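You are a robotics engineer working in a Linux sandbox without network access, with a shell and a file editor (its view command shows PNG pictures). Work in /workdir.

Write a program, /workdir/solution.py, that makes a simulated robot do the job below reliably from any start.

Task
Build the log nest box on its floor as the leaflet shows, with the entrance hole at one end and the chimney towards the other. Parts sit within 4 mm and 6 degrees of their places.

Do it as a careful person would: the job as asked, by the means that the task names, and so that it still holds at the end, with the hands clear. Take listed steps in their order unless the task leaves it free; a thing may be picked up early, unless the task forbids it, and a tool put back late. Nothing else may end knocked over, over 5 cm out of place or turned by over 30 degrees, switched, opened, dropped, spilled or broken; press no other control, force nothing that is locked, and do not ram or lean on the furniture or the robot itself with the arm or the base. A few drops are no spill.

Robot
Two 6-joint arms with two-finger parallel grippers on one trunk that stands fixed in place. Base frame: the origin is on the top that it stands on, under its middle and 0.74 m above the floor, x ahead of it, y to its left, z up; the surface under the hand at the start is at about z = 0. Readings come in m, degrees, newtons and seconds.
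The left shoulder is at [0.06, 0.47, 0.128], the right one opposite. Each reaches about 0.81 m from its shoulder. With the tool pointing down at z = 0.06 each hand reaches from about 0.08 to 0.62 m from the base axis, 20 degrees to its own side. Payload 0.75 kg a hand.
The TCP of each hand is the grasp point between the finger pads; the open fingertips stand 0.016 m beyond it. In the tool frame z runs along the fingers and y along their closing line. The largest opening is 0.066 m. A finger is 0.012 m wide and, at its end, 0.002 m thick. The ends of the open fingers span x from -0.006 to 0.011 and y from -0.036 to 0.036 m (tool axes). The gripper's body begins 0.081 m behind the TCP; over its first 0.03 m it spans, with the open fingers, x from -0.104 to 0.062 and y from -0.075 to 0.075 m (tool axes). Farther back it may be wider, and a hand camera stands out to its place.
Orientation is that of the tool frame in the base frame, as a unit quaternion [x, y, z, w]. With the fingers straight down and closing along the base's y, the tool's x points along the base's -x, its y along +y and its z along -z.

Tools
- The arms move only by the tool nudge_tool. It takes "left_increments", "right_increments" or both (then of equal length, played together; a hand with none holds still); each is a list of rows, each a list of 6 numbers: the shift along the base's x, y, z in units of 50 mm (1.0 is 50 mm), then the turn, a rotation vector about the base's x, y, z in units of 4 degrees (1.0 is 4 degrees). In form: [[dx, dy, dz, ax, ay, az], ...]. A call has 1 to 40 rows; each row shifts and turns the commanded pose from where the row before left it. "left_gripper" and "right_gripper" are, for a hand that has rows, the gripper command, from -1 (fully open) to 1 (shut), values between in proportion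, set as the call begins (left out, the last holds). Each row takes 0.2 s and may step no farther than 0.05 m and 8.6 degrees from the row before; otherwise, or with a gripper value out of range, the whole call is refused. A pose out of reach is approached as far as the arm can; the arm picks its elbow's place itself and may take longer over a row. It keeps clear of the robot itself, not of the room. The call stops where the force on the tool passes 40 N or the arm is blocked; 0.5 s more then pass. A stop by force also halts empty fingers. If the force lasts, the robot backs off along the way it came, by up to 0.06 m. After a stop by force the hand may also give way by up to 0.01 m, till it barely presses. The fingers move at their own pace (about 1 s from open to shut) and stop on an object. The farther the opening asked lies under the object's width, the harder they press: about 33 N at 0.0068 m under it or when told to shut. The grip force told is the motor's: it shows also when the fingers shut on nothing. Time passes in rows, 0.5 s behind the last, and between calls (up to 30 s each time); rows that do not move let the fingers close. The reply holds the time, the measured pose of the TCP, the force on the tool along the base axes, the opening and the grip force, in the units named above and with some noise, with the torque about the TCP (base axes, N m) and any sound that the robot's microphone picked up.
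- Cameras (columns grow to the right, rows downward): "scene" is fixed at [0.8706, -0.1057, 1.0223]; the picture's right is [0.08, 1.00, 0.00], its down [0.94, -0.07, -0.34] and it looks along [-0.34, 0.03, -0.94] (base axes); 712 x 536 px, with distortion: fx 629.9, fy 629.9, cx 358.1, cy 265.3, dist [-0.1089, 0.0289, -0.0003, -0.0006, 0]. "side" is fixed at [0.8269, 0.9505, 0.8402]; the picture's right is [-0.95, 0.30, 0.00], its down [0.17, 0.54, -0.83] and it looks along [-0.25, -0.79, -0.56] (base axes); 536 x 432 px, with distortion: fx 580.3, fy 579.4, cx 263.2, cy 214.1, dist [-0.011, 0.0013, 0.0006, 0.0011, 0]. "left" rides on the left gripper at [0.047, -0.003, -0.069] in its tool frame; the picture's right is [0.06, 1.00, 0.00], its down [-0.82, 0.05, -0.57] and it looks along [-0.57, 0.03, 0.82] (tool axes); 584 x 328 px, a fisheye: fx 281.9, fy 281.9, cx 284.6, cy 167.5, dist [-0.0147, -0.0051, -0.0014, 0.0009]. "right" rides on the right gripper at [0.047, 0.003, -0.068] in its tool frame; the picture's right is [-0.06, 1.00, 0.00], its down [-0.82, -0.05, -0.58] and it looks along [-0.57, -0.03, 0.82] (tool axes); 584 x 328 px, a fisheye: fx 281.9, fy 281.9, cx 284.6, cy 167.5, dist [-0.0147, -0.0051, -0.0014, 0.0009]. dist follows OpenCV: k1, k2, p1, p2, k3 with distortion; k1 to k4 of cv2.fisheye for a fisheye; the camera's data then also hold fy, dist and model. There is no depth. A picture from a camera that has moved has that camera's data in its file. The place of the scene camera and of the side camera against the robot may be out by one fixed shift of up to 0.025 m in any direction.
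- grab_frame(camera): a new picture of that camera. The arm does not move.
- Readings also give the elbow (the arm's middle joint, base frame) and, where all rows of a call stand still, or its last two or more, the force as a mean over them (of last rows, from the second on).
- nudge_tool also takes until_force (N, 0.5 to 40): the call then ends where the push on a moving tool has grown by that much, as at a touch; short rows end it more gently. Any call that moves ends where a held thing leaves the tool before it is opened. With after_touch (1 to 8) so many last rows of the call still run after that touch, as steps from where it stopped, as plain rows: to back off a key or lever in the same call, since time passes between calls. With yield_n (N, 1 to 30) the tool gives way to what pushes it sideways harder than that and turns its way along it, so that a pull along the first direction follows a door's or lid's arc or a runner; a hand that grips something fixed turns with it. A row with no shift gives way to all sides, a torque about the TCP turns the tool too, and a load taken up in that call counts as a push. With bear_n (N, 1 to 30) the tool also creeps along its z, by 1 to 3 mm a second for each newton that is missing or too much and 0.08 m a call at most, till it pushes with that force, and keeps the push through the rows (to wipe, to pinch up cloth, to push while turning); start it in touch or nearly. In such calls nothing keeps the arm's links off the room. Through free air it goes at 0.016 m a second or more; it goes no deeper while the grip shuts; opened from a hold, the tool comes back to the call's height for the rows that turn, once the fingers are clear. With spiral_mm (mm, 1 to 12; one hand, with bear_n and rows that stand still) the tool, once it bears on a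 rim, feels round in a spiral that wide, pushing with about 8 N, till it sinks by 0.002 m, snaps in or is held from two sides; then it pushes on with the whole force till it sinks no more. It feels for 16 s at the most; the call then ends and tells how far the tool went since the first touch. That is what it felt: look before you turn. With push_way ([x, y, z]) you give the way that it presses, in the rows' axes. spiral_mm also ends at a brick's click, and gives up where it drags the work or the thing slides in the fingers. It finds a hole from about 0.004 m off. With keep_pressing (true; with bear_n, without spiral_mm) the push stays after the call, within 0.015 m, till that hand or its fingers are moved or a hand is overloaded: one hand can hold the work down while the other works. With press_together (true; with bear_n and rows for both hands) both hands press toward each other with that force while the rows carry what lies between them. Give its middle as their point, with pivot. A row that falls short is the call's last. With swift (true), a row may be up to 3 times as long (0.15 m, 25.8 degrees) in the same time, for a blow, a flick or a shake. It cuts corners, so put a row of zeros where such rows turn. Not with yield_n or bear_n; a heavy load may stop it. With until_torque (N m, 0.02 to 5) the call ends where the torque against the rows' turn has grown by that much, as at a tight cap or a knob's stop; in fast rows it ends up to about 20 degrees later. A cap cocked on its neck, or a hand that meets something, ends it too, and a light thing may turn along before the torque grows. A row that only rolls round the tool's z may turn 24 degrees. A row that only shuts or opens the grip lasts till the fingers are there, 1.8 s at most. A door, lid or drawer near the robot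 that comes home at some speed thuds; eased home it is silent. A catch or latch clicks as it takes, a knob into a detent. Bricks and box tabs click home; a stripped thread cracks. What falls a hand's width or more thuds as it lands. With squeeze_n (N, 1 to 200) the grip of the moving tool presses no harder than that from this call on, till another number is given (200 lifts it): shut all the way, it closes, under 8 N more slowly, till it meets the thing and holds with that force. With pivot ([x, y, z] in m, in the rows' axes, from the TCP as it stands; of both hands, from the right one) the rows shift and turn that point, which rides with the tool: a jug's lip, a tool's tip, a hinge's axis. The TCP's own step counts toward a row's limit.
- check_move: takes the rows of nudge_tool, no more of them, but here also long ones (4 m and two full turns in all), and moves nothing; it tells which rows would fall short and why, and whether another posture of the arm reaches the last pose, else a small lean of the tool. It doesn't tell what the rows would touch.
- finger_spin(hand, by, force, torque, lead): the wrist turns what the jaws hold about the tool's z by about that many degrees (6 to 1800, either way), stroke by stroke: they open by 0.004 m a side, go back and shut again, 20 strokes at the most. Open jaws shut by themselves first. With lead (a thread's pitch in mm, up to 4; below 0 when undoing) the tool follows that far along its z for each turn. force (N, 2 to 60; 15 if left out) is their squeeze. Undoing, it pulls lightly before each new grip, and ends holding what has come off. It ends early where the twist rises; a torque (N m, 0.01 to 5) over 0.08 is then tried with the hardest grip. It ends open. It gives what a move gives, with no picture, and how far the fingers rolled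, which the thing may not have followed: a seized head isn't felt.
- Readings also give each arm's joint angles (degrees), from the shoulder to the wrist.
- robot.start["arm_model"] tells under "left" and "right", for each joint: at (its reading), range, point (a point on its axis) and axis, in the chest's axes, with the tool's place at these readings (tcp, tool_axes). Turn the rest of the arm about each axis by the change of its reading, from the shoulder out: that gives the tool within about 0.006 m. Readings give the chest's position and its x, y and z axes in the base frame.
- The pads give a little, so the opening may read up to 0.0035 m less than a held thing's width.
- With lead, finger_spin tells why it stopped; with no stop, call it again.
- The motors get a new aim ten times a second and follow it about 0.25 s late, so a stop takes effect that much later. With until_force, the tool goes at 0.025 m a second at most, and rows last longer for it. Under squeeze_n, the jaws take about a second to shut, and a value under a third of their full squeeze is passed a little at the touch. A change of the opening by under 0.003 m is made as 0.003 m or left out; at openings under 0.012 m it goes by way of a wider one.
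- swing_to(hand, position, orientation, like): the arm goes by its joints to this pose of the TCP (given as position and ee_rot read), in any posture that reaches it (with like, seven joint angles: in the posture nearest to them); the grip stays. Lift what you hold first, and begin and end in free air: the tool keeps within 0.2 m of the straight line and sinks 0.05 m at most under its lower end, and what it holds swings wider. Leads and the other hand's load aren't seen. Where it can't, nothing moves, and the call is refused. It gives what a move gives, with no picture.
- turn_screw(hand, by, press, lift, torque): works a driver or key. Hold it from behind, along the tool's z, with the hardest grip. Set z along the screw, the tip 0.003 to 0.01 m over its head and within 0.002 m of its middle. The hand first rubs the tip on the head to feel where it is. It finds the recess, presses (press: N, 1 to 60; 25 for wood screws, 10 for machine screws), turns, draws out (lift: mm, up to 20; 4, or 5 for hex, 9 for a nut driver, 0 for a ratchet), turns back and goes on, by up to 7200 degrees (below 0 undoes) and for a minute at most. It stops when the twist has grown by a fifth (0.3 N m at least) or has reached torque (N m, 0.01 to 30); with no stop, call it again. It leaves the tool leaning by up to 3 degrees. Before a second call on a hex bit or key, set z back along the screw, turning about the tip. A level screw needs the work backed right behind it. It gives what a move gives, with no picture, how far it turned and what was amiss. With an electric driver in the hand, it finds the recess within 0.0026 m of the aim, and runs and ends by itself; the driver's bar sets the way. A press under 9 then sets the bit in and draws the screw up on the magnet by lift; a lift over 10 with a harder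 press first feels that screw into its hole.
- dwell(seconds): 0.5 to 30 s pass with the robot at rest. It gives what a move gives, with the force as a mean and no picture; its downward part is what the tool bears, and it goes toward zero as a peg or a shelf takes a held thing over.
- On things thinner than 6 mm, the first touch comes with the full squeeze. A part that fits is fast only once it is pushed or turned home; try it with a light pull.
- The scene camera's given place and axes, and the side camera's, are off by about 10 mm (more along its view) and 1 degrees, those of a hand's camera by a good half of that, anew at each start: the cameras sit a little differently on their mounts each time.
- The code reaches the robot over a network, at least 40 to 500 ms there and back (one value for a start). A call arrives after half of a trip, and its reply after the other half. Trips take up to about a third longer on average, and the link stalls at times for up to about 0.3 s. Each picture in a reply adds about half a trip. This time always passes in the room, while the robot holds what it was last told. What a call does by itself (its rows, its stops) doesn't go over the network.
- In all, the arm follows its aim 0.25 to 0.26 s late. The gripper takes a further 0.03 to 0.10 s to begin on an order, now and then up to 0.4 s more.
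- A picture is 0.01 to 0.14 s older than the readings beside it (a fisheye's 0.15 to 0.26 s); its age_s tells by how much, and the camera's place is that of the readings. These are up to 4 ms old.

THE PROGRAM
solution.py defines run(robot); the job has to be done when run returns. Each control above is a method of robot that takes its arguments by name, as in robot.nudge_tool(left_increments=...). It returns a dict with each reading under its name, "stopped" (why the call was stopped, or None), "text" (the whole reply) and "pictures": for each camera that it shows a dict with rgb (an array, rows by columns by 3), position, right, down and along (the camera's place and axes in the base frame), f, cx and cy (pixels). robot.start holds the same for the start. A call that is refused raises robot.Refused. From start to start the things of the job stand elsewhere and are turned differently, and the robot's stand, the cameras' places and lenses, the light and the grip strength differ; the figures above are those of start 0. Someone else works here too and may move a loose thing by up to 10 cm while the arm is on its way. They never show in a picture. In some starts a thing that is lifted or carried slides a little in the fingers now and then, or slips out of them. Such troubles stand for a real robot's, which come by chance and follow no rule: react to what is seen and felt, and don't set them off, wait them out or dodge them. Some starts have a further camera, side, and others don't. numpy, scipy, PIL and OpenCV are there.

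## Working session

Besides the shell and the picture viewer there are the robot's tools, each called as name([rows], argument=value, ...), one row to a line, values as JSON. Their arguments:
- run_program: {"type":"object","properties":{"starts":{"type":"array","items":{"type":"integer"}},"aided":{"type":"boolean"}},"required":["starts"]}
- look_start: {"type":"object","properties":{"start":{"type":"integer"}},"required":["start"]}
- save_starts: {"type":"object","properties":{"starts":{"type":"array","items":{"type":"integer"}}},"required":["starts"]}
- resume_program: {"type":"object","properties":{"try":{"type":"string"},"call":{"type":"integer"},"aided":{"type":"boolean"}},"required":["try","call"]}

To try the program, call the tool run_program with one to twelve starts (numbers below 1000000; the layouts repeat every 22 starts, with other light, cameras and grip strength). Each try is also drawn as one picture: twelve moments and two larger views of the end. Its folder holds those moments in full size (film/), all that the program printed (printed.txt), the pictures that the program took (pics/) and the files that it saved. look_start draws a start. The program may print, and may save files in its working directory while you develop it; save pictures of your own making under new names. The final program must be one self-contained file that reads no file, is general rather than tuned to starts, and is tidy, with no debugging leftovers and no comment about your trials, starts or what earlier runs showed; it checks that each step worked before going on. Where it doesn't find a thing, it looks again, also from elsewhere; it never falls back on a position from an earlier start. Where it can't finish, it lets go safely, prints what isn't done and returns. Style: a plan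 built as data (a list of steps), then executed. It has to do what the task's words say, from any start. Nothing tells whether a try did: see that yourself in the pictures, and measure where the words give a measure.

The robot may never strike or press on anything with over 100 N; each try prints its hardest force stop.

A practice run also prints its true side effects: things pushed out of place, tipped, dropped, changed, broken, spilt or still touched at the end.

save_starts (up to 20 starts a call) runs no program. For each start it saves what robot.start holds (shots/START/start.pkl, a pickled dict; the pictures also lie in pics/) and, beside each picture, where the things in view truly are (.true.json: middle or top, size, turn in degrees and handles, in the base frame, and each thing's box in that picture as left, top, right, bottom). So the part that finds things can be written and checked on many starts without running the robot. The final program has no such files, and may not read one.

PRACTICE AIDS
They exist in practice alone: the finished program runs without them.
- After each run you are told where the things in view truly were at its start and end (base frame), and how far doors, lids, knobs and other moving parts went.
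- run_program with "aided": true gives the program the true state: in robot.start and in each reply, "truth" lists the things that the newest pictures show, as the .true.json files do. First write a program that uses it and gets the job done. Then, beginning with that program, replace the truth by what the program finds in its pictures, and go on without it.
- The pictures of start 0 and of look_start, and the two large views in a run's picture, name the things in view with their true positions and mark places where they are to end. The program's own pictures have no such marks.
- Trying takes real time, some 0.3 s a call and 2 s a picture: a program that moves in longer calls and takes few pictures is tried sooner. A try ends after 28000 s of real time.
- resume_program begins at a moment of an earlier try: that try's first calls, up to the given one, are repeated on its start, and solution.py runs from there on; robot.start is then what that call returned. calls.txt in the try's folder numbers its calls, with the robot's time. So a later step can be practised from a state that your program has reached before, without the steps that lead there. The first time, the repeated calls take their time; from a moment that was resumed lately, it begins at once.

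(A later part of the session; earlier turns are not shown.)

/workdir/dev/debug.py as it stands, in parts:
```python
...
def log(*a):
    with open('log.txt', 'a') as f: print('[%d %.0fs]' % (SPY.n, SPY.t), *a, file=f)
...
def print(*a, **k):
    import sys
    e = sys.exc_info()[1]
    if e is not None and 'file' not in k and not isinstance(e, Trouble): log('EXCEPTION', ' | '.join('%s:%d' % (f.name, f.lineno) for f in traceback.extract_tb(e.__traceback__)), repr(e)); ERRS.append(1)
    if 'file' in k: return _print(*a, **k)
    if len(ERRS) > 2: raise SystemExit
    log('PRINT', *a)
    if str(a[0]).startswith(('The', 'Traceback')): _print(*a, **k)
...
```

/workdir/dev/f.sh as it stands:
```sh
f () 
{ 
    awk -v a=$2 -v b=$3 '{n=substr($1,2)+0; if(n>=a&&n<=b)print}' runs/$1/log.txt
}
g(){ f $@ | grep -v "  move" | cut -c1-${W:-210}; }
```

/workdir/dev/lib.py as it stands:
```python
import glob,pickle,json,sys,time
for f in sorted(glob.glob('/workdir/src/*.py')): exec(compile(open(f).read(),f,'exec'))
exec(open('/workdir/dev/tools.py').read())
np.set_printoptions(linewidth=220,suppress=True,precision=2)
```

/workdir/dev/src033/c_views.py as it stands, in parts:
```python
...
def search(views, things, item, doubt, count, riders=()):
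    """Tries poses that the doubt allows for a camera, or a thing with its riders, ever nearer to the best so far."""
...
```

View /workdir/runs/036_start200/film.png

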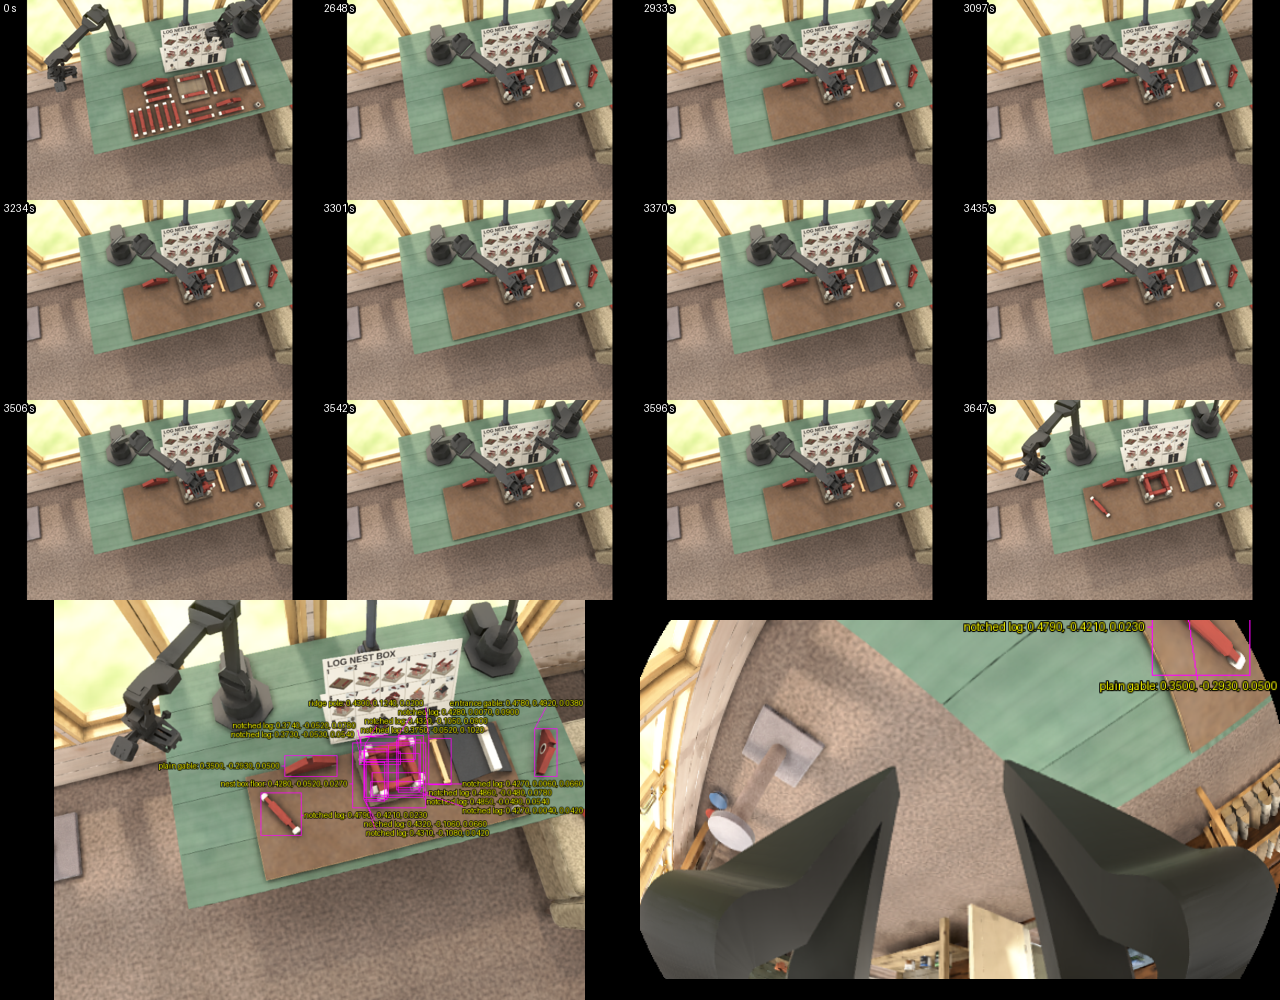

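```bash
cd /workdir; . dev/f.sh; W=230 g 036_start200 384 600 | cut -c1-230 | head -120
```

```text
[384 656s] glance scene
[384 656s] === STEP 6 log [56. -0. 78.]
[384 656s] > take left log  
[386 660s] look  l 214/229 d[-0.2  0.4  0.3  0.   0.1  0.2] floor 0/0 0.3s
[388 663s] look  l 293/306 d[ 0.2 -0.  -0.3 -0.  -0.   0. ] floor 1/3 0.3s
[390 666s]   opening l 0.0 -> 20.8
[392 668s] look  l 158/176 d[-0.1 -0.   0.2 -0.   0.  -0. ] load 143/158 g[-1.  -0.8 -1.2  1.  -0.3  1. ] floor 0/0 0.3s
[392 668s] > set_in left log 
[392 668s] > watch left  
[397 681s] look  +S l 316/361 d[-0.   0.   0.3 -0.  -0.  -0. ] load 202/227 g[ 0.   0.   0.  -0.8 -0.   0.5] r 407/439 d[-0.2  0.  -0.  -0.1 -0.1  0.1] floor 22/22 1.5s
[402 686s] look  +S l 278/311 d[ 0.2  0.1 -0.3  0.1 -0.  -0. ] load 188/214 g[-0.2 -0.  -0.  -0.3 -0.2  0.2] r 394/430 d[-0.   0.1  0.1 -0.   0.   0. ] floor 20/21 1.6s
[403 690s] LOWER log [-0.3  1.9 16.1 -0.4  1.5 13.2] -> [-0.9  2.7  7.  -1.   2.5  4.5]
[406 690s] look  +S l 236/267 d[ 0.   0.   0.1 -0.   0.  -0. ] load 155/176 g[ 0.3  0.2  0.2  0.5  0.8 -0.5] r 328/360 d[ 0.1 -0.   0.1 -0.   0.  -0. ] floor 17/20 1.6s
[406 690s] misfit log [-0.6  2.8  5.3] dz 1.0
[406 690s] misfit log [-0.6  2.8  5.3] dz 1.0
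[418 707s] RUB log 12 True sank 4.7
[421 707s] look  +S l 233/267 d[ 0.1 -0.1 -0.1 -0.1 -0.  -0. ] load 136/151 g[ 0.4 -0.   0.2  0.4  1.2 -0.4] r 328/350 d[-0.  0. -0. -0.  0.  0.] floor 18/20 1.7s
[421 707s] misfit log [-1.9 -2.3  0.2] dz 0.8
[421 707s] > centre left log 
[421 707s] misfit log [-1.9 -2.2  0.2] dz 0.8
[425 710s] look  +S l 240/261 d[-0.2  0.1  0.3  0.  -0.   0. ] load 145/152 g[-0.1  0.1  0.1  0.3 -0.1 -0.3] r 324/350 d[ 0.1  0.  -0.  -0.   0.   0. ] floor 17/21 1.7s
[425 710s] misfit log [-2.2 -1.8  0. ] dz 0.7
[429 714s] look  +S l 233/253 d[ 0.  -0.1  0.  -0.  -0.  -0. ] load 140/152 g[-0.1 -0.1 -0.   0.1 -0.2 -0.1] r 321/350 d[ 0.   0.1  0.  -0.  -0.   0. ] floor 18/20 1.7s
[429 714s] misfit log [-2.5 -1.  -0.1] dz 0.8
[433 717s] look  +S l 228/252 d[-0.1 -0.  -0.  -0.   0.  -0. ] load 142/152 g[-0.2  0.1  0.  -0.1 -0.4 -0.1] r 326/353 d[ 0.1 -0.   0.  -0.  -0.  -0. ] floor 16/20 2.0s
[433 717s] > let_go left
[434 722s]   opening l 32.0 -> 32.0
[438 724s] look  +S l 340/377 d[ 0.1  0.2 -0.1  0.   0.1 -0. ] r 342/374 d[-0.  -0.1  0.1  0.  -0.   0. ] floor 41/45 1.4s
[438 724s] === END True cpu 20
[439 724s] glance scene
[439 724s] === STEP 7 log [ 0. 56. 90.]
[439 724s] TROUBLE no log can be brought to its place
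[439 724s] PRINT Stage 7: no log can be brought to its place.
[439 724s] > recover
[439 724s] > park left 
[440 734s] > park right 
[442 740s] glance scene
[442 740s] > peer 
[444 746s] look  l 389/398 d[ 0.5 -0.9 -0.7  0.   0.   0. ] floor 8/8 0.2s
[444 746s] examine roof True [ 0.  -0.1  0.  -0.  -0.  -0. ] at [435.2 276.7  68. ] zz [-0. -0. 10.]
[444 746s] > peer 
[447 757s] look  l 201/218 d[ 0.4 -0.5  0.2  0.1 -0.1 -0.1] floor 2/2 0.1s
[447 757s] examine chimney True [-0.  -0.1  0.   0.   0.  -0.1] at [652.3 323.8  30.4] zz [-0.  0. 10.]
[447 757s] > peer 
[449 761s] look  r 174/226 d[ 0.3 -0.  -0.1  0.  -0.  -0.2] floor 5/6 MOVED log [-0.5  3.2  1.   0.3 -0.4 -1.1] 0.2s
[449 761s] examine plain gable True [-0.   0.2 -0.  -0.   0.  -0.1] at [ 357.2 -279.    50.3] zz [ 0.  0. 10.]
[449 761s] > peer 
[451 764s] look  r 235/302 d[ 0.3  0.2  0.4 -0.1  0.1  0. ] floor 3/4 0.2s
[452 764s] glance scene
[452 764s] examine log True [-22.1  29.4  -0.1  24.7  -0.1   1.1] at [ 580.7 -253.4   23.5] zz [-0. -0. 10.]
[452 764s] === STEP 7 log [ 0. 56. 90.]
[452 764s] > take right log  
[454 773s] look  r 221/342 d[-0.2 -0.3  1.  -0.   0.   0.1] floor 2/5 0.1s
[454 773s] TROUBLE the way to the log is no longer free
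[454 773s] PRINT Stage 7: the way to the log is no longer free.
[454 773s] > recover
[454 773s] > park left 
[455 778s] > park right 
[457 782s] glance scene
[457 782s] === STEP 7 log [ 0. 56. 90.]
[457 782s] > take right log  
[459 790s] look  r 208/334 d[-0.7 -0.3  0.8 -0.1  0.2  0. ] floor 0/0 0.3s
[460 790s] glance scene
[460 790s] > lose log
[460 790s] TROUBLE the log is not where it was
[460 790s] PRINT Stage 7: the log is not where it was.
[460 790s] > recover
[460 790s] > park left 
[460 790s] > park right 
[462 795s] glance scene NEW log [ 580.2 -254.2   25.6]
[462 795s] > peer 
[464 802s] look  r 337/359 d[ 0.2  0.4  0.6 -0.1 -0.   0. ] floor 5/5 0.1s
[464 802s] examine log True [  0.2   0.3  -2.  -36.7   0.2   0. ] at [ 580.6 -253.1   23.5] zz [ 0. -0. 10.]
[464 802s] === STEP 7 log [ 0. 56. 90.]
[464 802s] > take right log  
[466 811s] look  r 220/334 d[-0.2 -0.1  0.4  0.   0.1  0. ] floor 0/0 0.1s
[468 813s] look  r 231/280 d[-0.1 -0.  -0.2 -0.   0.1 -0.1] floor 0/0 0.1s
[470 817s]   opening r 0.0 -> 22.0
[472 819s] look  r 117/227 d[ 0.  -0.1  0.1  0.  -0.   0. ] load 132/185 g[-0.8 -3.6 -0.1 16.6 -1.6  0.4] floor 0/0 0.3s
[472 819s] > set_in right log 
[472 819s] > watch right  
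[477 830s] look  +S r 432/505 d[-0.   0.1  0.1 -0.2 -0.1 -0.1] load 134/196 g[ 0.4 -0.2  0.2 -1.5  1.4 -0.1] l 300/335 d[-0.6 -0.5 -0.3 -0.  -0.2  0. ] floor 62/70 1.9s
[481 834s] look  +S r 437/512 d[ 0.  -0.   0.   0.1 -0.1  0. ] load 104/146 g[ 0.2  0.  -0.2  0.5  0.3  0.1] l 277/306 d[ 0. -0. -0. -0.  0.  0.] floor 57/67 2.1s
[482 839s] LOWER log [-0.1 -1.3 11.  -0.1 -0.7 12.5] -> [-1.9  1.1  4.9 -1.9  1.4  6.5]
[485 839s] look  +S r 438/522 d[ 0.2 -0.  -0.2 -0.   0.  -0. ] load 90/134 g[ 0.1 -0.2 -0.3  0.9 -0.8  0.2] l 266/300 d[ 0.1 -0.  -0.1 -0.   0.   0. ] floor 51/61 2.0s
[485 839s] misfit log [-2.3  1.   5.9] dz -0.1
[485 839s] misfit log [-2.3  1.   5.9] dz -0.1
[502 862s] RUB log 17 None sank 1.5
[502 862s] misfit log [0.8 0.7 4.4] dz -3.8
[506 863s] look  +S r 405/476 d[-0.4  0.  -0.1  0.  -0.1  0. ] load 96/142 g[-0.2 -0.2 -1.   2.7 -2.1  0.2] l 284/319 d[ 0.   0.1  0.  -0.   0.  -0. ] floor 63/69 2.1s
[511 868s] look  +S r 386/479 d[ 0.1 -0.  -0.1 -0.   0.  -0.1] load 102/152 g[-0.1 -0.   0.1  0.3 -0.1 -0. ] l 290/322 d[-0.1  0.1  0.  -0.  -0.   0. ] floor 49/62 2.2s
[512 874s] LOWER log [-2.3 -0.8 16.8 -2.3  0.2 14.1] -> [-1.2  1.   5.1 -1.2  1.2  5.1]
[515 874s] look  +S r 388/471 d[-0.2 -0.2 -0.   0.  -0.   0. ] load 86/128 g[ 0.3  0.  -0.2  0.3  0.5  0.2] l 268/305 d[ 0.1  0.1  0.1 -0.  -0.   0. ] floor 51/62 2.3s
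[515 874s] misfit log [-1.2  1.2  5.3] dz -0.8
[515 874s] misfit log [-1.2  1.2  5.3] dz -0.8
[532 897s] RUB log 17 None sank 0.9
[532 897s] misfit log [1.1 0.5 4.4] dz -3.2
[536 899s] look  +S r 388/480 d[-0.1  0.3  0.1  0.  -0.1  0. ] load 95/142 g[-0.3 -0.1 -0.3  1.2 -2.2 -0.3] l 288/325 d[-0.  -0.1 -0.1 -0.   0.  -0. ] floor 58/71 2.0s
[537 904s] LOWER log [ 1.2 -0.4 17.6  1.2  1.2 15.3] -> [ 1.6 -1.1  5.   1.6 -0.8  4. ]
[540 904s] look  +S r 409/479 d[ 0.2 -0.1 -0.   0.   0.  -0.1] load 78/119 g[-0.1 -0.2  0.3  1.4 -0.3  0.1] l 257/308 d[-0.1  0.  -0.  -0.  -0.   0. ] floor 68/77 2.1s
[540 904s] misfit log [ 0.9 -0.7  4.3] dz 1.6
[540 904s] misfit log [ 0.9 -0.7  4.3] dz 1.6
[557 927s] RUB log 17 None sank 0.3
[557 927s] misfit log [ 0.7 -0.3  4. ] dz 1.0
[561 929s] look  +S r 421/484 d[ 0.   0.1 -0.1  0.  -0.1 -0. ] load 105/140 g[ 0.2  0.5 -1.  -2.5  0.4 -0.3] l 284/314 d[-0.1  0.   0.   0.  -0.   0. ] floor 67/81 2.1s
[566 934s] look  +S r 412/480 d[-0.1  0.  -0.1 -0.  -0.  -0. ] load 92/137 g[-0.  -0.3  0.2  2.3 -0.1  0.2] l 287/322 d[ 0.  -0.1  0.  -0.  -0.   0. ] floor 61/72 2.2s
[570 938s] look  +S r 406/480 d[ 0.   0.1  0.  -0.  -0.  -0.1] load 92/144 g[ 0.   0.1 -0.4  0.1  0.1  0.1] l 284/322 d[-0. -0. -0.  0. -0.  0.] floor 48/60 2.2s
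[571 943s] LOWER log [-0.5  0.2 17.  -0.6  0.4 14.5] -> [-0.9  1.1  5.6 -0.9  0.9  4.8]
[574 943s] look  +S r 376/464 d[ 0.  -0.1 -0.  -0.   0.   0. ] load 83/122 g[ 0.1 -0.2  0.1  0.1  0.3  0.2] l 275/304 d[ 0.1  0.   0.1 -0.  -0.  -0. ] floor 45/58 2.1s
[574 943s] misfit log [-1.2  0.8  5.1] dz 0.4
[574 943s] misfit log [-1.2  0.8  5.1] dz 0.4
[591 967s] RUB log 17 None sank 1.4
[591 967s] misfit log [ 1.  -0.2  3.8] dz -3.1
[592 968s] TROUBLE the log does not go down into its place
[592 968s] PRINT Stage 7: the log does not go down into its place.
[592 968s] > recover
[593 970s] > park left 
[596 975s] look  +S r 410/473 d[ 0.  -0.  -0.1  0.  -0.  -0. ] load 103/140 g[ 0.3  0.6 -2.2 -3.4 -1.6 -0.4] floor 36/42 1.2s
[597 975s] glance scene
[597 975s] === STEP 7 log [ 0. 56. 90.]
```

```bash
cd /workdir; cat src/b_shapes.py | sed -n 1,201p | grep -n -A45 "^SHAPES"; cat dev/ov.py
```

```text
144:SHAPES = make_shapes()
145-
146-
147-@dataclass(eq=False)
148-class Thing:
149-    kind: str
150-    T: np.ndarray
151-    doubt: np.ndarray = None
152-
153-    @property
154-    def shape(self):
155-        return SHAPES[self.kind]
156-
157-    @property
158-    def middle(self):
159-        return apply(self.T, (self.shape.low + self.shape.high) / 2)
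160-
161-
162-# The turns that leave a part looking the same.
163-HALF_TURNS = [np.eye(4), turn("z", 180)]
164-TWINS = {"roof": [np.eye(4)], "chimney": [turn("z", 90 * k) @ turn("x", flip) for k in range(4) for flip in (0, 180)]}
165-
166-
167-def twins(kind, T):
168-    return [T @ twin for twin in TWINS.get(kind, HALF_TURNS)]
169-
170-
171-def nearest_twin(thing, T):
172-    """Of the poses in which a thing looks the same as it does now, the one nearest to T."""
173-    return min(twins(thing.kind, thing.T), key=lambda twin: distance(twin, T)[1])
174-
175-
176-def gripper(T, width):
177-    return [Thing("finger", T @ shift(y=width / 2)), Thing("other finger", T @ shift(y=-width / 2)), Thing("palm", T)]
178-
179-
180-def cast(things, origin, rays):
181-    """Depth, colour and number of the thing that each ray meets first. The table has the number -1."""
182-    with np.errstate(divide="ignore"):
183-        depth = np.where(rays[:, 2] < 0, -origin[2] / rays[:, 2], np.inf)
184-    colour, owner = np.full(len(rays), ANY), np.full(len(rays), -1)
185-    for number, thing in enumerate(things):
186-        R = thing.T[:3, :3]
187-        near, way, tint = thing.shape.cast((origin - thing.T[:3, 3]) @ R, rays @ R)
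188-        first = way < depth[near]
189-        depth[near[first]], colour[near[first]], owner[near[first]] = way[first], tint[first], number
import sys,glob,cv2,numpy as np
d=sys.argv[1]; ims=[]; z=[a for a in sys.argv[2:] if a.startswith('z')]
for n in [a for a in sys.argv[2:] if not a.startswith('z')]:
    f=sorted(glob.glob(f'{d}/ov/{int(n):04d}_*'))[-1]; im=cv2.imread(f)
    for k in range(0,im.shape[1],584):
        t=im[:,k:k+584].copy()
        if z: t=cv2.resize(t,None,fx=1.5,fy=1.5,interpolation=cv2.INTER_CUBIC)
        cv2.putText(t,n,(5,20),0,.7,(0,255,255),2); ims.append(t)
nc=2 if z else 3
while len(ims)%nc: ims.append(ims[0]*0)
cv2.imwrite('v/a.png',np.vstack([np.hstack(ims[i:i+nc]) for i in range(0,len(ims),nc)]))
```

```bash
cd /workdir; . dev/f.sh; grep -E "examine log|NEW|RELOC" runs/036_start200/log.txt | cut -c1-170 | head -40; W=200 g 036_start200 262 276; python3 dev/ov.py runs/036_start200 449 451 464 468 472 596 z
```

```text
[96 197s] examine log True [ 0. -0. -0. -0. -0.  0.] at [646.1 -53.   23.5] zz [ 0. -0. 10.]
[98 202s] examine log True [ 0.   0.1  0.  -0.   0.   0. ] at [ 579.1 -356.1   23.5] zz [ 0. -0. 10.]
[104 220s] glance scene RELOCATED log [ 601.9 -284.2   23.3]
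[140 283s] glance scene NEW log [631.9 -56.1  23.6]
[142 290s] examine log True [ 0. -0.  0.  0. -0.  0.] at [632.6 -56.3  23.6] zz [  0. -10.   0.]
[266 465s] glance scene RELOCATED log [ 580.3 -251.3   23.6] NEW log [ 602.6 -281.1   24.4]
[268 474s] examine log True [-0.  -0.4 -0.1 90.   1.3  0.2] at [ 580.7 -253.    23.5] zz [ 0.  0. 10.]
[273 485s] glance scene NEW log [ 580.4 -254.1   24.6]
[275 492s] examine log True [ 0.2 -0.1 -0.4  5.7  0.7  0.2] at [ 580.3 -253.6   25.1] zz [0.  6.8 7.4]
[452 764s] examine log True [-22.1  29.4  -0.1  24.7  -0.1   1.1] at [ 580.7 -253.4   23.5] zz [-0. -0. 10.]
[462 795s] glance scene NEW log [ 580.2 -254.2   25.6]
[464 802s] examine log True [  0.2   0.3  -2.  -36.7   0.2   0. ] at [ 580.6 -253.1   23.5] zz [ 0. -0. 10.]
[262 453s] STOPPED stopped in row 7 (right hand): the held thing left the tool; the commanded pose is now the measured one time: 453.4
[262 453s] TROUBLE the right arm was stopped: stopped in row 7 (right hand): the held thing left the tool; the commanded pose is now the measured one
[262 453s] PRINT Stage 5: the right arm was stopped: stopped in row 7 (right hand): the held thing left the tool; the commanded pose is now the measured one.
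[262 453s] > recover
[262 453s] > lose log
[263 455s]   opening r 25.0 -> 24.8
[263 455s] > park left 
[264 460s] > park right 
[266 465s] glance scene RELOCATED log [ 580.3 -251.3   23.6] NEW log [ 602.6 -281.1   24.4]
[266 465s] > peer 
[268 474s] look  r 490/664 d[ 0.4  0.4  0.3  0.1  0.  -0. ] floor 5/5 MOVED log [-0.5 -2.7 -1.5  7.8  0.9 -0.3] 0.3s
[268 474s] examine log True [-0.  -0.4 -0.1 90.   1.3  0.2] at [ 580.7 -253.    23.5] zz [ 0.  0. 10.]
[268 474s] === STEP 5 log [ 0. 56. 66.]
[268 474s] > take right log  
[270 480s] look  r 377/501 d[-0.3  0.1  0.8  0.   0.   0. ] floor 12/16 0.3s
[271 480s] glance scene
[271 480s] > lose log
[271 480s] TROUBLE the log is not where it was
[271 480s] PRINT Stage 5: the log is not where it was.
[271 480s] > recover
[271 480s] > park left 
[271 480s] > park right 
[273 485s] glance scene NEW log [ 580.4 -254.1   24.6]
[273 485s] > peer 
[275 492s] look  r 535/643 d[-0.  -0.2  0.1  0.   0.  -0. ] floor 5/5 0.2s
[275 492s] examine log True [ 0.2 -0.1 -0.4  5.7  0.7  0.2] at [ 580.3 -253.6   25.1] zz [0.  6.8 7.4]
[275 492s] === STEP 5 log [ 0. 56. 66.]
[275 492s] > take right log  
```

```bash
cd /workdir; sed -n 1,143p src/b_shapes.py
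```

```text
# ---------------------------------------------------------------- what the things look like (mm)

RED, WHITE, PLANK, BOARD, PINE, SLATE, STONE, BLACK, FINGER, ANY, HIDDEN = range(11)

# For each colour: log(R/G) and log(B/G), their spreads, how the second goes with the first, and the range of G.
TINTS = np.array([
    (0.76, -0.11, 0.16, 0.10, 0, 15, 130), (0.04, -0.04, 0.06, 0.06, 0, 120, 400),
    (0.16, -0.165, 0.04, 0.06, 0, 80, 190), (0.24, -0.19, 0.05, 0.06, 0, 35, 120),
    (0.16, -0.29, 0.11, 0.06, -0.8, 120, 400), (0.02, 0.02, 0.05, 0.05, 0, 25, 110),
    (0.08, -0.07, 0.045, 0.05, 0, 100, 200), (0.12, -0.12, 0.15, 0.15, 0, 0, 60),
    (0.03, -0.03, 0.10, 0.10, 0, 12, 100), (0, 0, 9, 9, 0, 0, 400), (0, 0, 9, 9, 0, 0, 400)])
BOARD_RGB = np.array([104.0, 81.0, 66.3])


def block(x0, x1, y0, y1, z0, z1):
    return np.array(list(itertools.product((x0, x1), (y0, y1), (z0, z1))), float)


def prism(outline, axis, *stations):
    """An outline, drawn in the two other axes, repeated at the stations along one axis."""
    return np.array([np.insert(np.array(corner, float), axis, at) for corner in outline for at in stations])


def octagon(half_width, half_height, chamfer):
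    corners = (half_width, half_height - chamfer), (half_width - chamfer, half_height)
    return [(a * i, b * j) for a, b in corners for i in (-1, 1) for j in (-1, 1)]


def circle(u, v, radius):
    return [(u + radius * np.cos(a), v + radius * np.sin(a)) for a in np.arange(16) * np.pi / 8]


def mirrored(pieces, axis):
    return [(colour, corners * np.where(np.arange(3) == axis, -1, 1)) for colour, corners in pieces]


def paired(pieces, axis):
    return pieces + mirrored(pieces, axis)


class Shape:
    """A rigid body of coloured convex pieces, with points along its edges and over its skin."""

    def __init__(self, pieces):
        planes, samples, skin = [], [], []
        for _, corners in pieces:
            hull = ConvexHull(corners * MM)
            faces = hull.equations
            planes.append(faces[np.unique(np.round(faces * (1, 1, 1, 100), 4) + 0.0, axis=0, return_index=True)[1]])
            for face, (triangle, neighbours) in enumerate(zip(hull.points[hull.simplices], hull.neighbors)):
                skin.append(self.cover(*triangle))
                for k, other in enumerate(neighbours):
                    if other > face and faces[face, :3] @ faces[other, :3] < 0.999:
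                        samples.append(self.trace(*np.delete(triangle, k, 0), faces[face, :3], faces[other, :3]))
        most = max(map(len, planes))
        self.planes = np.array([np.vstack([p] + [p[:1]] * (most - len(p))) for p in planes])
        axes = np.vstack([np.eye(3), -np.eye(3)])
        boxes = [np.column_stack([axes, -(corners * MM @ axes.T).max(0)]) for _, corners in pieces]
        self.bounds = np.hstack([self.planes, boxes])
        self.colours = np.array([colour for colour, _ in pieces])
        self.points, self.tangents, self.front, self.back, rest = np.hsplit(np.vstack(samples), 5)
        self.count, self.inset = rest[:, 0].astype(int), rest[:, 1]
        skin = np.vstack([corners * MM for _, corners in pieces] + skin)
        self.low, self.high = skin.min(0), skin.max(0)
        cell = np.median(self.high - self.low) / 8 + 2 * MM
        self.skin = skin[np.unique(np.round(skin / cell), axis=0, return_index=True)[1]]
        self.corners = block(*np.column_stack([self.low, self.high]).ravel())

    @staticmethod
    def trace(a, b, front, back):
        length = np.linalg.norm(b - a)
        count = np.arange(max(1, int(length / MM)))
        share = (count + 0.5) / len(count)
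        same = np.tile(np.concatenate([unit(b - a), front, back]), (len(count), 1))
        inset = np.minimum(share, 1 - share) * length
        return np.column_stack([a + share[:, None] * (b - a), same, count + 1, inset, share])

    @staticmethod
    def cover(a, b, c):
        steps = np.linspace(0, 1, min(40, 2 + int(max(np.linalg.norm(b - a), np.linalg.norm(c - a)) / (4 * MM))))
        u, v = (w.ravel() for w in np.meshgrid(steps, steps))
        return (a + u[:, None] * (b - a) + v[:, None] * (c - a))[u + v < 1.001]

    def cast(self, origin, rays):
        """The rays that come near the body, how far each goes to hit it, and the colour there."""
        with np.errstate(divide="ignore", invalid="ignore"):
            a, b = (self.low - origin) / rays, (self.high - origin) / rays
            near = np.flatnonzero(np.maximum(np.minimum(a, b).max(1), 0) <= np.maximum(a, b).min(1))
            slope = (rays[near] @ self.planes[..., :3].reshape(-1, 3).T).reshape(len(near), *self.planes.shape[:2])
            way = -(self.planes[..., :3] @ origin + self.planes[..., 3]) / slope
        enter, leave = np.where(slope <= 0, way, -np.inf).max(2), np.where(slope > 0, way, np.inf).min(2)
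        enter = np.where((enter < leave) & (enter > 0), enter, np.inf)
        return near, enter.min(1), self.colours[enter.argmin(1)]

    def clearance(self, points, most):
        """How near the points come to the body (below zero: inside it)."""
        points = points[((points > self.low - most) & (points < self.high + most)).all(1)]
        beyond = points @ self.bounds[..., :3].reshape(-1, 3).T + self.bounds[..., 3].ravel()
        return beyond.reshape(len(points), *self.bounds.shape[:2]).max(2).min(initial=most)


def make_shapes():
    section, end = octagon(10.8, 10.7, 2.9), octagon(10.1, 10.0, 2.5)
    log = [(RED, np.vstack([prism(section, 0, -43, 43), prism(end, 0, -44, 44)]))] + paired([
        (RED, block(43, 68, -10.8, 10.8, -6.3, 6.3)),
        (WHITE, np.vstack([prism(section, 0, 68, 82.3), prism(end, 0, 83)]))], 0)
    sills = paired([(colour, corners + (0, 56, 18)) for colour, corners in log], 1)
    gable = [(RED, block(-44, 44, -10.8, 10.8, 0, 5.5)), (RED, block(-9.2, 9.2, -10.8, 10.8, 5.5, 59.5))] + paired([
        (RED, prism([(9.2, 5.5), (83, 5.5), (83, 23.7), (9.2, 76.6)], 1, -10.8, 10.8)),
        (WHITE, block(68, 83, -10.8, 10.8, 0, 5.5))], 0)
    ring = [(WHITE, prism(circle(0, 33.4, 19.7), 1, -11.2, 11.2)), (ANY, prism(circle(0, 33.4, 13.5), 1, -11.3, 11.3))]
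    wedge = np.array([(8.2, 0, 16), (-2.4, 0, 16), (18.3, 6, -52), (20.7, 32.7, -52), (-27, 6.8, -52), (-27, 24, -52)])
    finger = [(FINGER, wedge),
              (HIDDEN, prism(circle(15, -51, 12.5), 1, 10, 28)), (HIDDEN, block(-24, 19, 8, 28, -80, -50))]
    return {kind: Shape(pieces) for kind, pieces in {
        "board": [(BOARD, block(-169, 169, -439, 439, 0, 12))],
        "leaflet": [(WHITE, prism([(-2, 3), (-167, 240), (-168, 239), (-3, 2.5)], 1, -215, 215)),
                    (HIDDEN, prism([(-16, 0), (-167, 215), (-190, 0)], 1, -195, 195))],
        "floor": [(PLANK, block(-93.4, 93.4, -93.4, 93.4, 0, 17.6))] + sills,
        "log": log,
        "plain gable": gable,
        "entrance gable": gable + ring,
        "ridge pole": [(PINE, block(-69, 69, -7.6, 7.6, -7.6, 7.6)),
                       *paired([(PINE, block(69, 77.3, -11.3, 11.3, -7.6, 7.6))], 0)],
        "roof": [(WHITE, block(-90, 90, -14, 14, 69.8, 93.3)), (PINE, block(35.1, 45.3, -5.1, 5.1, 93.3, 112.1)),
                 *paired([(SLATE, prism([(0, 66.8), (90.4, 0), (94.5, 5.5), (4.1, 72.3)], 0, -89.8, 89.8))], 1)],
        "chimney": [(STONE, block(-12.7, 12.7, -12.7, 12.7, -18.3, 18.3)),
                    (BLACK, block(-5.2, 5.2, -5.2, 5.2, -18.4, 18.4))],
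        "finger": finger,
        "other finger": mirrored(finger, 1),
        "palm": [(HIDDEN, corners) for corners in (
            block(-26, 26, -77, 77, -105, -71), block(42, 64, -12, 12, -92, -72),
            block(-106, -58, -23, 23, -140, -92), prism(circle(0, 0, 36), 2, -235, -105))],
        "table": [(ANY, block(-200, 900, -1000, 1000, -50, 0))],
        "base": [(HIDDEN, prism(circle(0, 0, 105), 2, -128, -100)), (HIDDEN, prism(circle(0, 0, 75), 2, -100, 30))],
        "upper arm": [(HIDDEN, np.vstack([block(-22, 22, -25, 25, -20, 0), block(-80, 22, -25, 25, 285, 325)])),
                      (HIDDEN, block(-50, 25, -48, 48, 270, 330))],
        "forearm": [(HIDDEN, block(-22, 22, -28, 28, 0, 320)), (HIDDEN, block(-30, 30, -40, 40, 160, 320))],
    }.items()}
```

View /workdir/v/a.png

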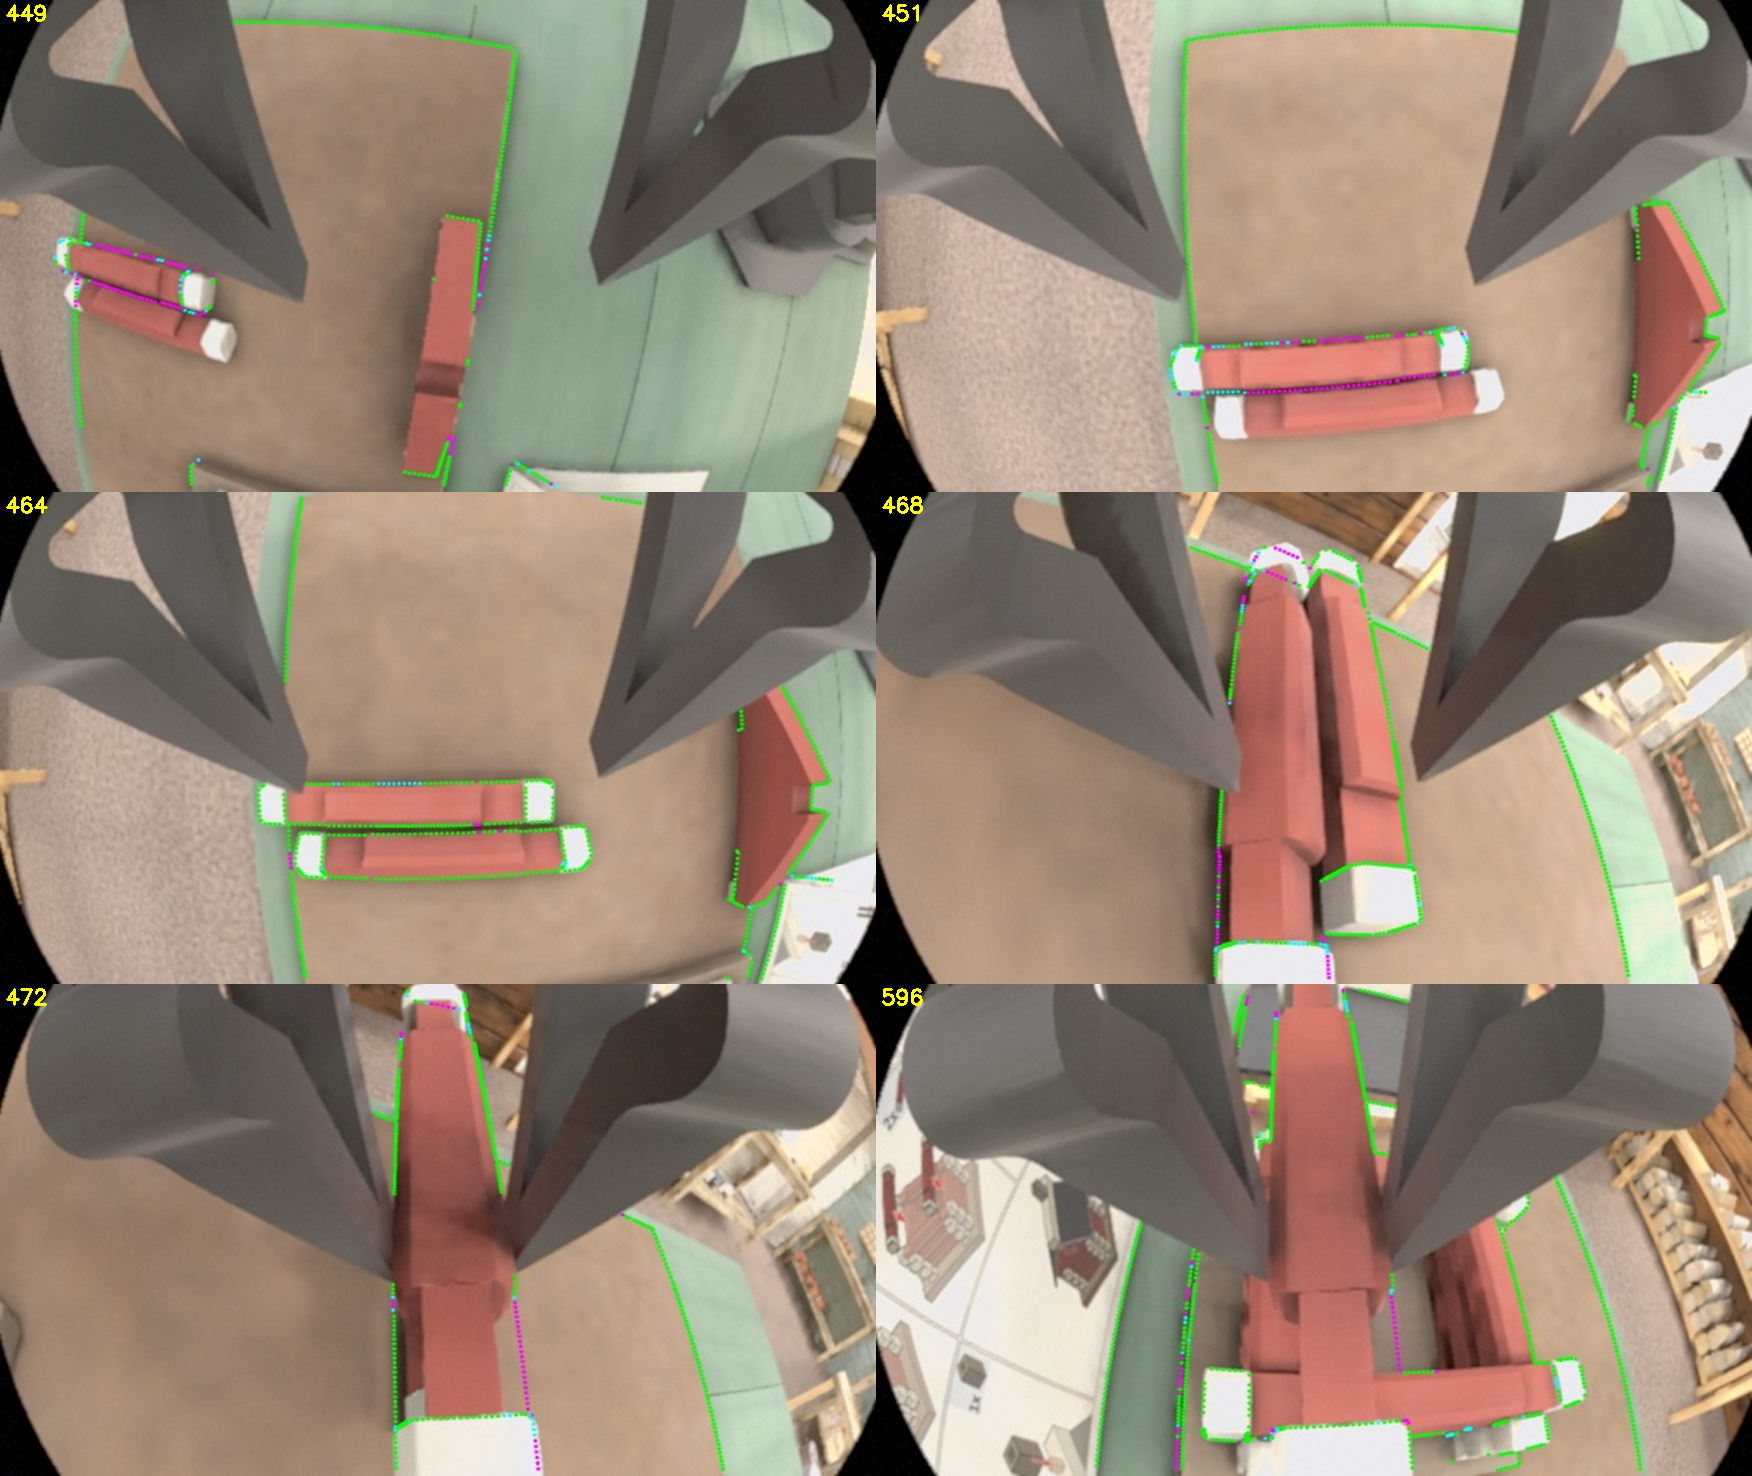

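```bash
cd /workdir; cat dev/snap.py; cat dev/replay.py | head -60; cat dev/rolls.py | head -40; ls runs | tail -40 | tr '\n' ' '; df -h /tmp /workdir | tail -2
```

```text
# snap.py RUNDIR n1 n2 ... : replay the run's own solution.py and pickle the builder at these calls -> /tmp/snap/RUN_n.pkl
exec(open('/workdir/dev/replay.py').read())
import os, shutil, types, copy
d=os.path.abspath(sys.argv[1]); name=os.path.basename(d); stops=list(map(int,sys.argv[2:]))
w='/tmp/rp_'+name; shutil.rmtree(w,ignore_errors=True); os.makedirs(w); os.makedirs('/tmp/snap',exist_ok=True); os.chdir(w)
m=types.ModuleType('solution'); sys.modules['solution']=m
src=d+'/solution.py' if os.path.exists(d+'/solution.py') else '/workdir/solution.py'
exec(compile(open(src).read(),'solution.py','exec'),m.__dict__)
class P(pickle.Pickler):
    def persistent_id(s,o): return 'robot' if isinstance(o,m.Spy) else None
log0=m.log; seen=set()
def log(*a):
    log0(*a); n=m.SPY.n
    if n in stops and n not in seen and a[0] in('look','glance'):
        seen.add(n); P(open(f'/tmp/snap/{name}_{n}.pkl','wb')).dump(m.BUILDER); print('saved',n,flush=True)
        if n==max(stops): os._exit(0)
m.log=log
try: m.run(Replay(d))
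except End as e: print('end',e)
exec(open('/workdir/dev/lib.py').read())
class End(BaseException): pass
class Replay:
    class Refused(Exception): pass
    def __init__(s,d,stop=1e9):
        s.d=d; s.start,s.tape=pickle.load(open(d+'/tape.pkl','rb')); s.n=0; s.stop=stop; s.files=sorted((f for f in glob.glob(d+'/pics/*.png') if '/000_' not in f),key=lambda f:int(f.split('/')[-1].split('_')[0])); s.k=0
    def __getattr__(s,name):
        def call(**k):
            if s.n>=min(len(s.tape),s.stop): raise End()
            n,k0,r=s.tape[s.n]; s.n+=1
            if n!=name or k.get('camera')!=k0.get('camera'): raise End(f'diverged at {s.n}: {n} {name}')
            r=dict(r)
            if r.get('pictures'): r['pictures']={c:{**p,'rgb':cv2.imread(s.files[s.k])[...,::-1]} for c,p in r['pictures'].items()}; s.k+=1
            return r
        return call
# rolls.py RUNDIR : replay and pickle the inputs of each check_roll -> /tmp/roll/RUN_n_k.pkl
exec(open('/workdir/dev/replay.py').read())
import os, shutil, types, copy
d=os.path.abspath(sys.argv[1]); name=os.path.basename(d)
w='/tmp/rp_'+name; shutil.rmtree(w,ignore_errors=True); os.makedirs(w); os.makedirs('/tmp/roll',exist_ok=True); os.chdir(w)
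m=types.ModuleType('solution'); sys.modules['solution']=m
exec(compile(open(d+'/solution.py').read(),'solution.py','exec'),m.__dict__)
c0=m.Bench.check_roll; K=[0]
def c(self,pole,views):
    vs=[copy.copy(v) for v in views]
    for v in vs: v.maps={}
    K[0]+=1; pickle.dump((self.things,pole,vs),open(f'/tmp/roll/{name}_{m.SPY.n:04d}_{K[0]}.pkl','wb')); c0(self,pole,views)
m.Bench.check_roll=c
try: m.run(Replay(d))
except End as e: print('end',e)
print(name,K)
029_start157 029_start158 029_start160 029_start163 029_start165 030_start154 030_start158 030_start160 030_start165 031_start166 031_start167 031_start168 031_start169 031_start170 031_start171 031_start172 031_start173 031_start174 031_start175 031_start176 032_start167 032_start169 033_start177 033_start178 033_start179 033_start180 033_start181 033_start182 033_start183 033_start184 033_start185 033_start186 033_start187 035_start178 035_start184 035_start187 036_start200 036_start201 036_start204 036_start209 /dev/vda        252G   15G   67G  19% /
/dev/vda        252G   15G   67G  19% /
```

```bash
cd /workdir; python3 - <<'E'
import re,glob,numpy as np,collections
out=collections.defaultdict(list)
for f in sorted(glob.glob('runs/0[23]*/log.txt')):
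    kind=None
    for l in open(f):
        m=re.search(r'> take \w+ ([a-z ]+?)\s*$',l)
        if m: kind=m.group(1); first=True; cur=[]; out[kind].append((f,l.split()[0],cur))
        m=re.search(r'load (\d+)/(\d+)',l)
        if m and kind: cur.append(int(m.group(1))/(int(m.group(2))+2))
for k in 'log','ridge pole':
    a=np.array([c[0] for f,n,c in out[k] if c]); b=np.array([x for f,n,c in out[k] for x in c])
    print(k,len(a),'first',np.percentile(a,[1,5,10,25,50,75]).round(2),'all',np.percentile(b,[1,5,10,25,50,75]).round(2))
    print([(f.split('/')[1],n,round(np.median(c),2),len(c)) for f,n,c in out[k] if c and np.median(c)<(.76 if k=='log' else .6)][:40])
E
```

```text
log 943 first [0.7  0.79 0.84 0.91 0.95 0.97] all [0.57 0.73 0.8  0.87 0.92 0.95]
[('020_start111', '[293', np.float64(0.73), 2), ('020_start117', '[68', np.float64(0.47), 31), ('021_start136', '[135', np.float64(0.65), 11), ('021_start137', '[117', np.float64(0.75), 7), ('021_start139', '[328', np.float64(0.75), 2), ('022_start129', '[304', np.float64(0.74), 4), ('023_start147', '[128', np.float64(0.71), 2), ('023_start147', '[265', np.float64(0.49), 6), ('029_start158', '[110', np.float64(0.74), 2), ('036_start200', '[464', np.float64(0.67), 27), ('036_start200', '[759', np.float64(0.7), 26), ('036_start200', '[1015', np.float64(0.71), 25), ('036_start200', '[1269', np.float64(0.71), 26), ('036_start200', '[1527', np.float64(0.73), 27), ('036_start200', '[1790', np.float64(0.74), 25), ('036_start200', '[2046', np.float64(0.74), 27), ('036_start200', '[2308', np.float64(0.73), 25), ('036_start200', '[2560', np.float64(0.73), 23), ('036_start201', '[269', np.float64(0.51), 8), ('036_start201', '[567', np.float64(0.74), 2), ('036_start204', '[88', np.float64(0.57), 7), ('036_start204', '[500', np.float64(0.72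), 5)]
ridge pole 166 first [0.59 0.63 0.68 0.75 0.81 0.88] all [0.56 0.64 0.67 0.74 0.82 0.88]
[('022_start130', '[524', np.float64(0.6), 2), ('029_start160', '[577', np.float64(0.59), 12)]
```

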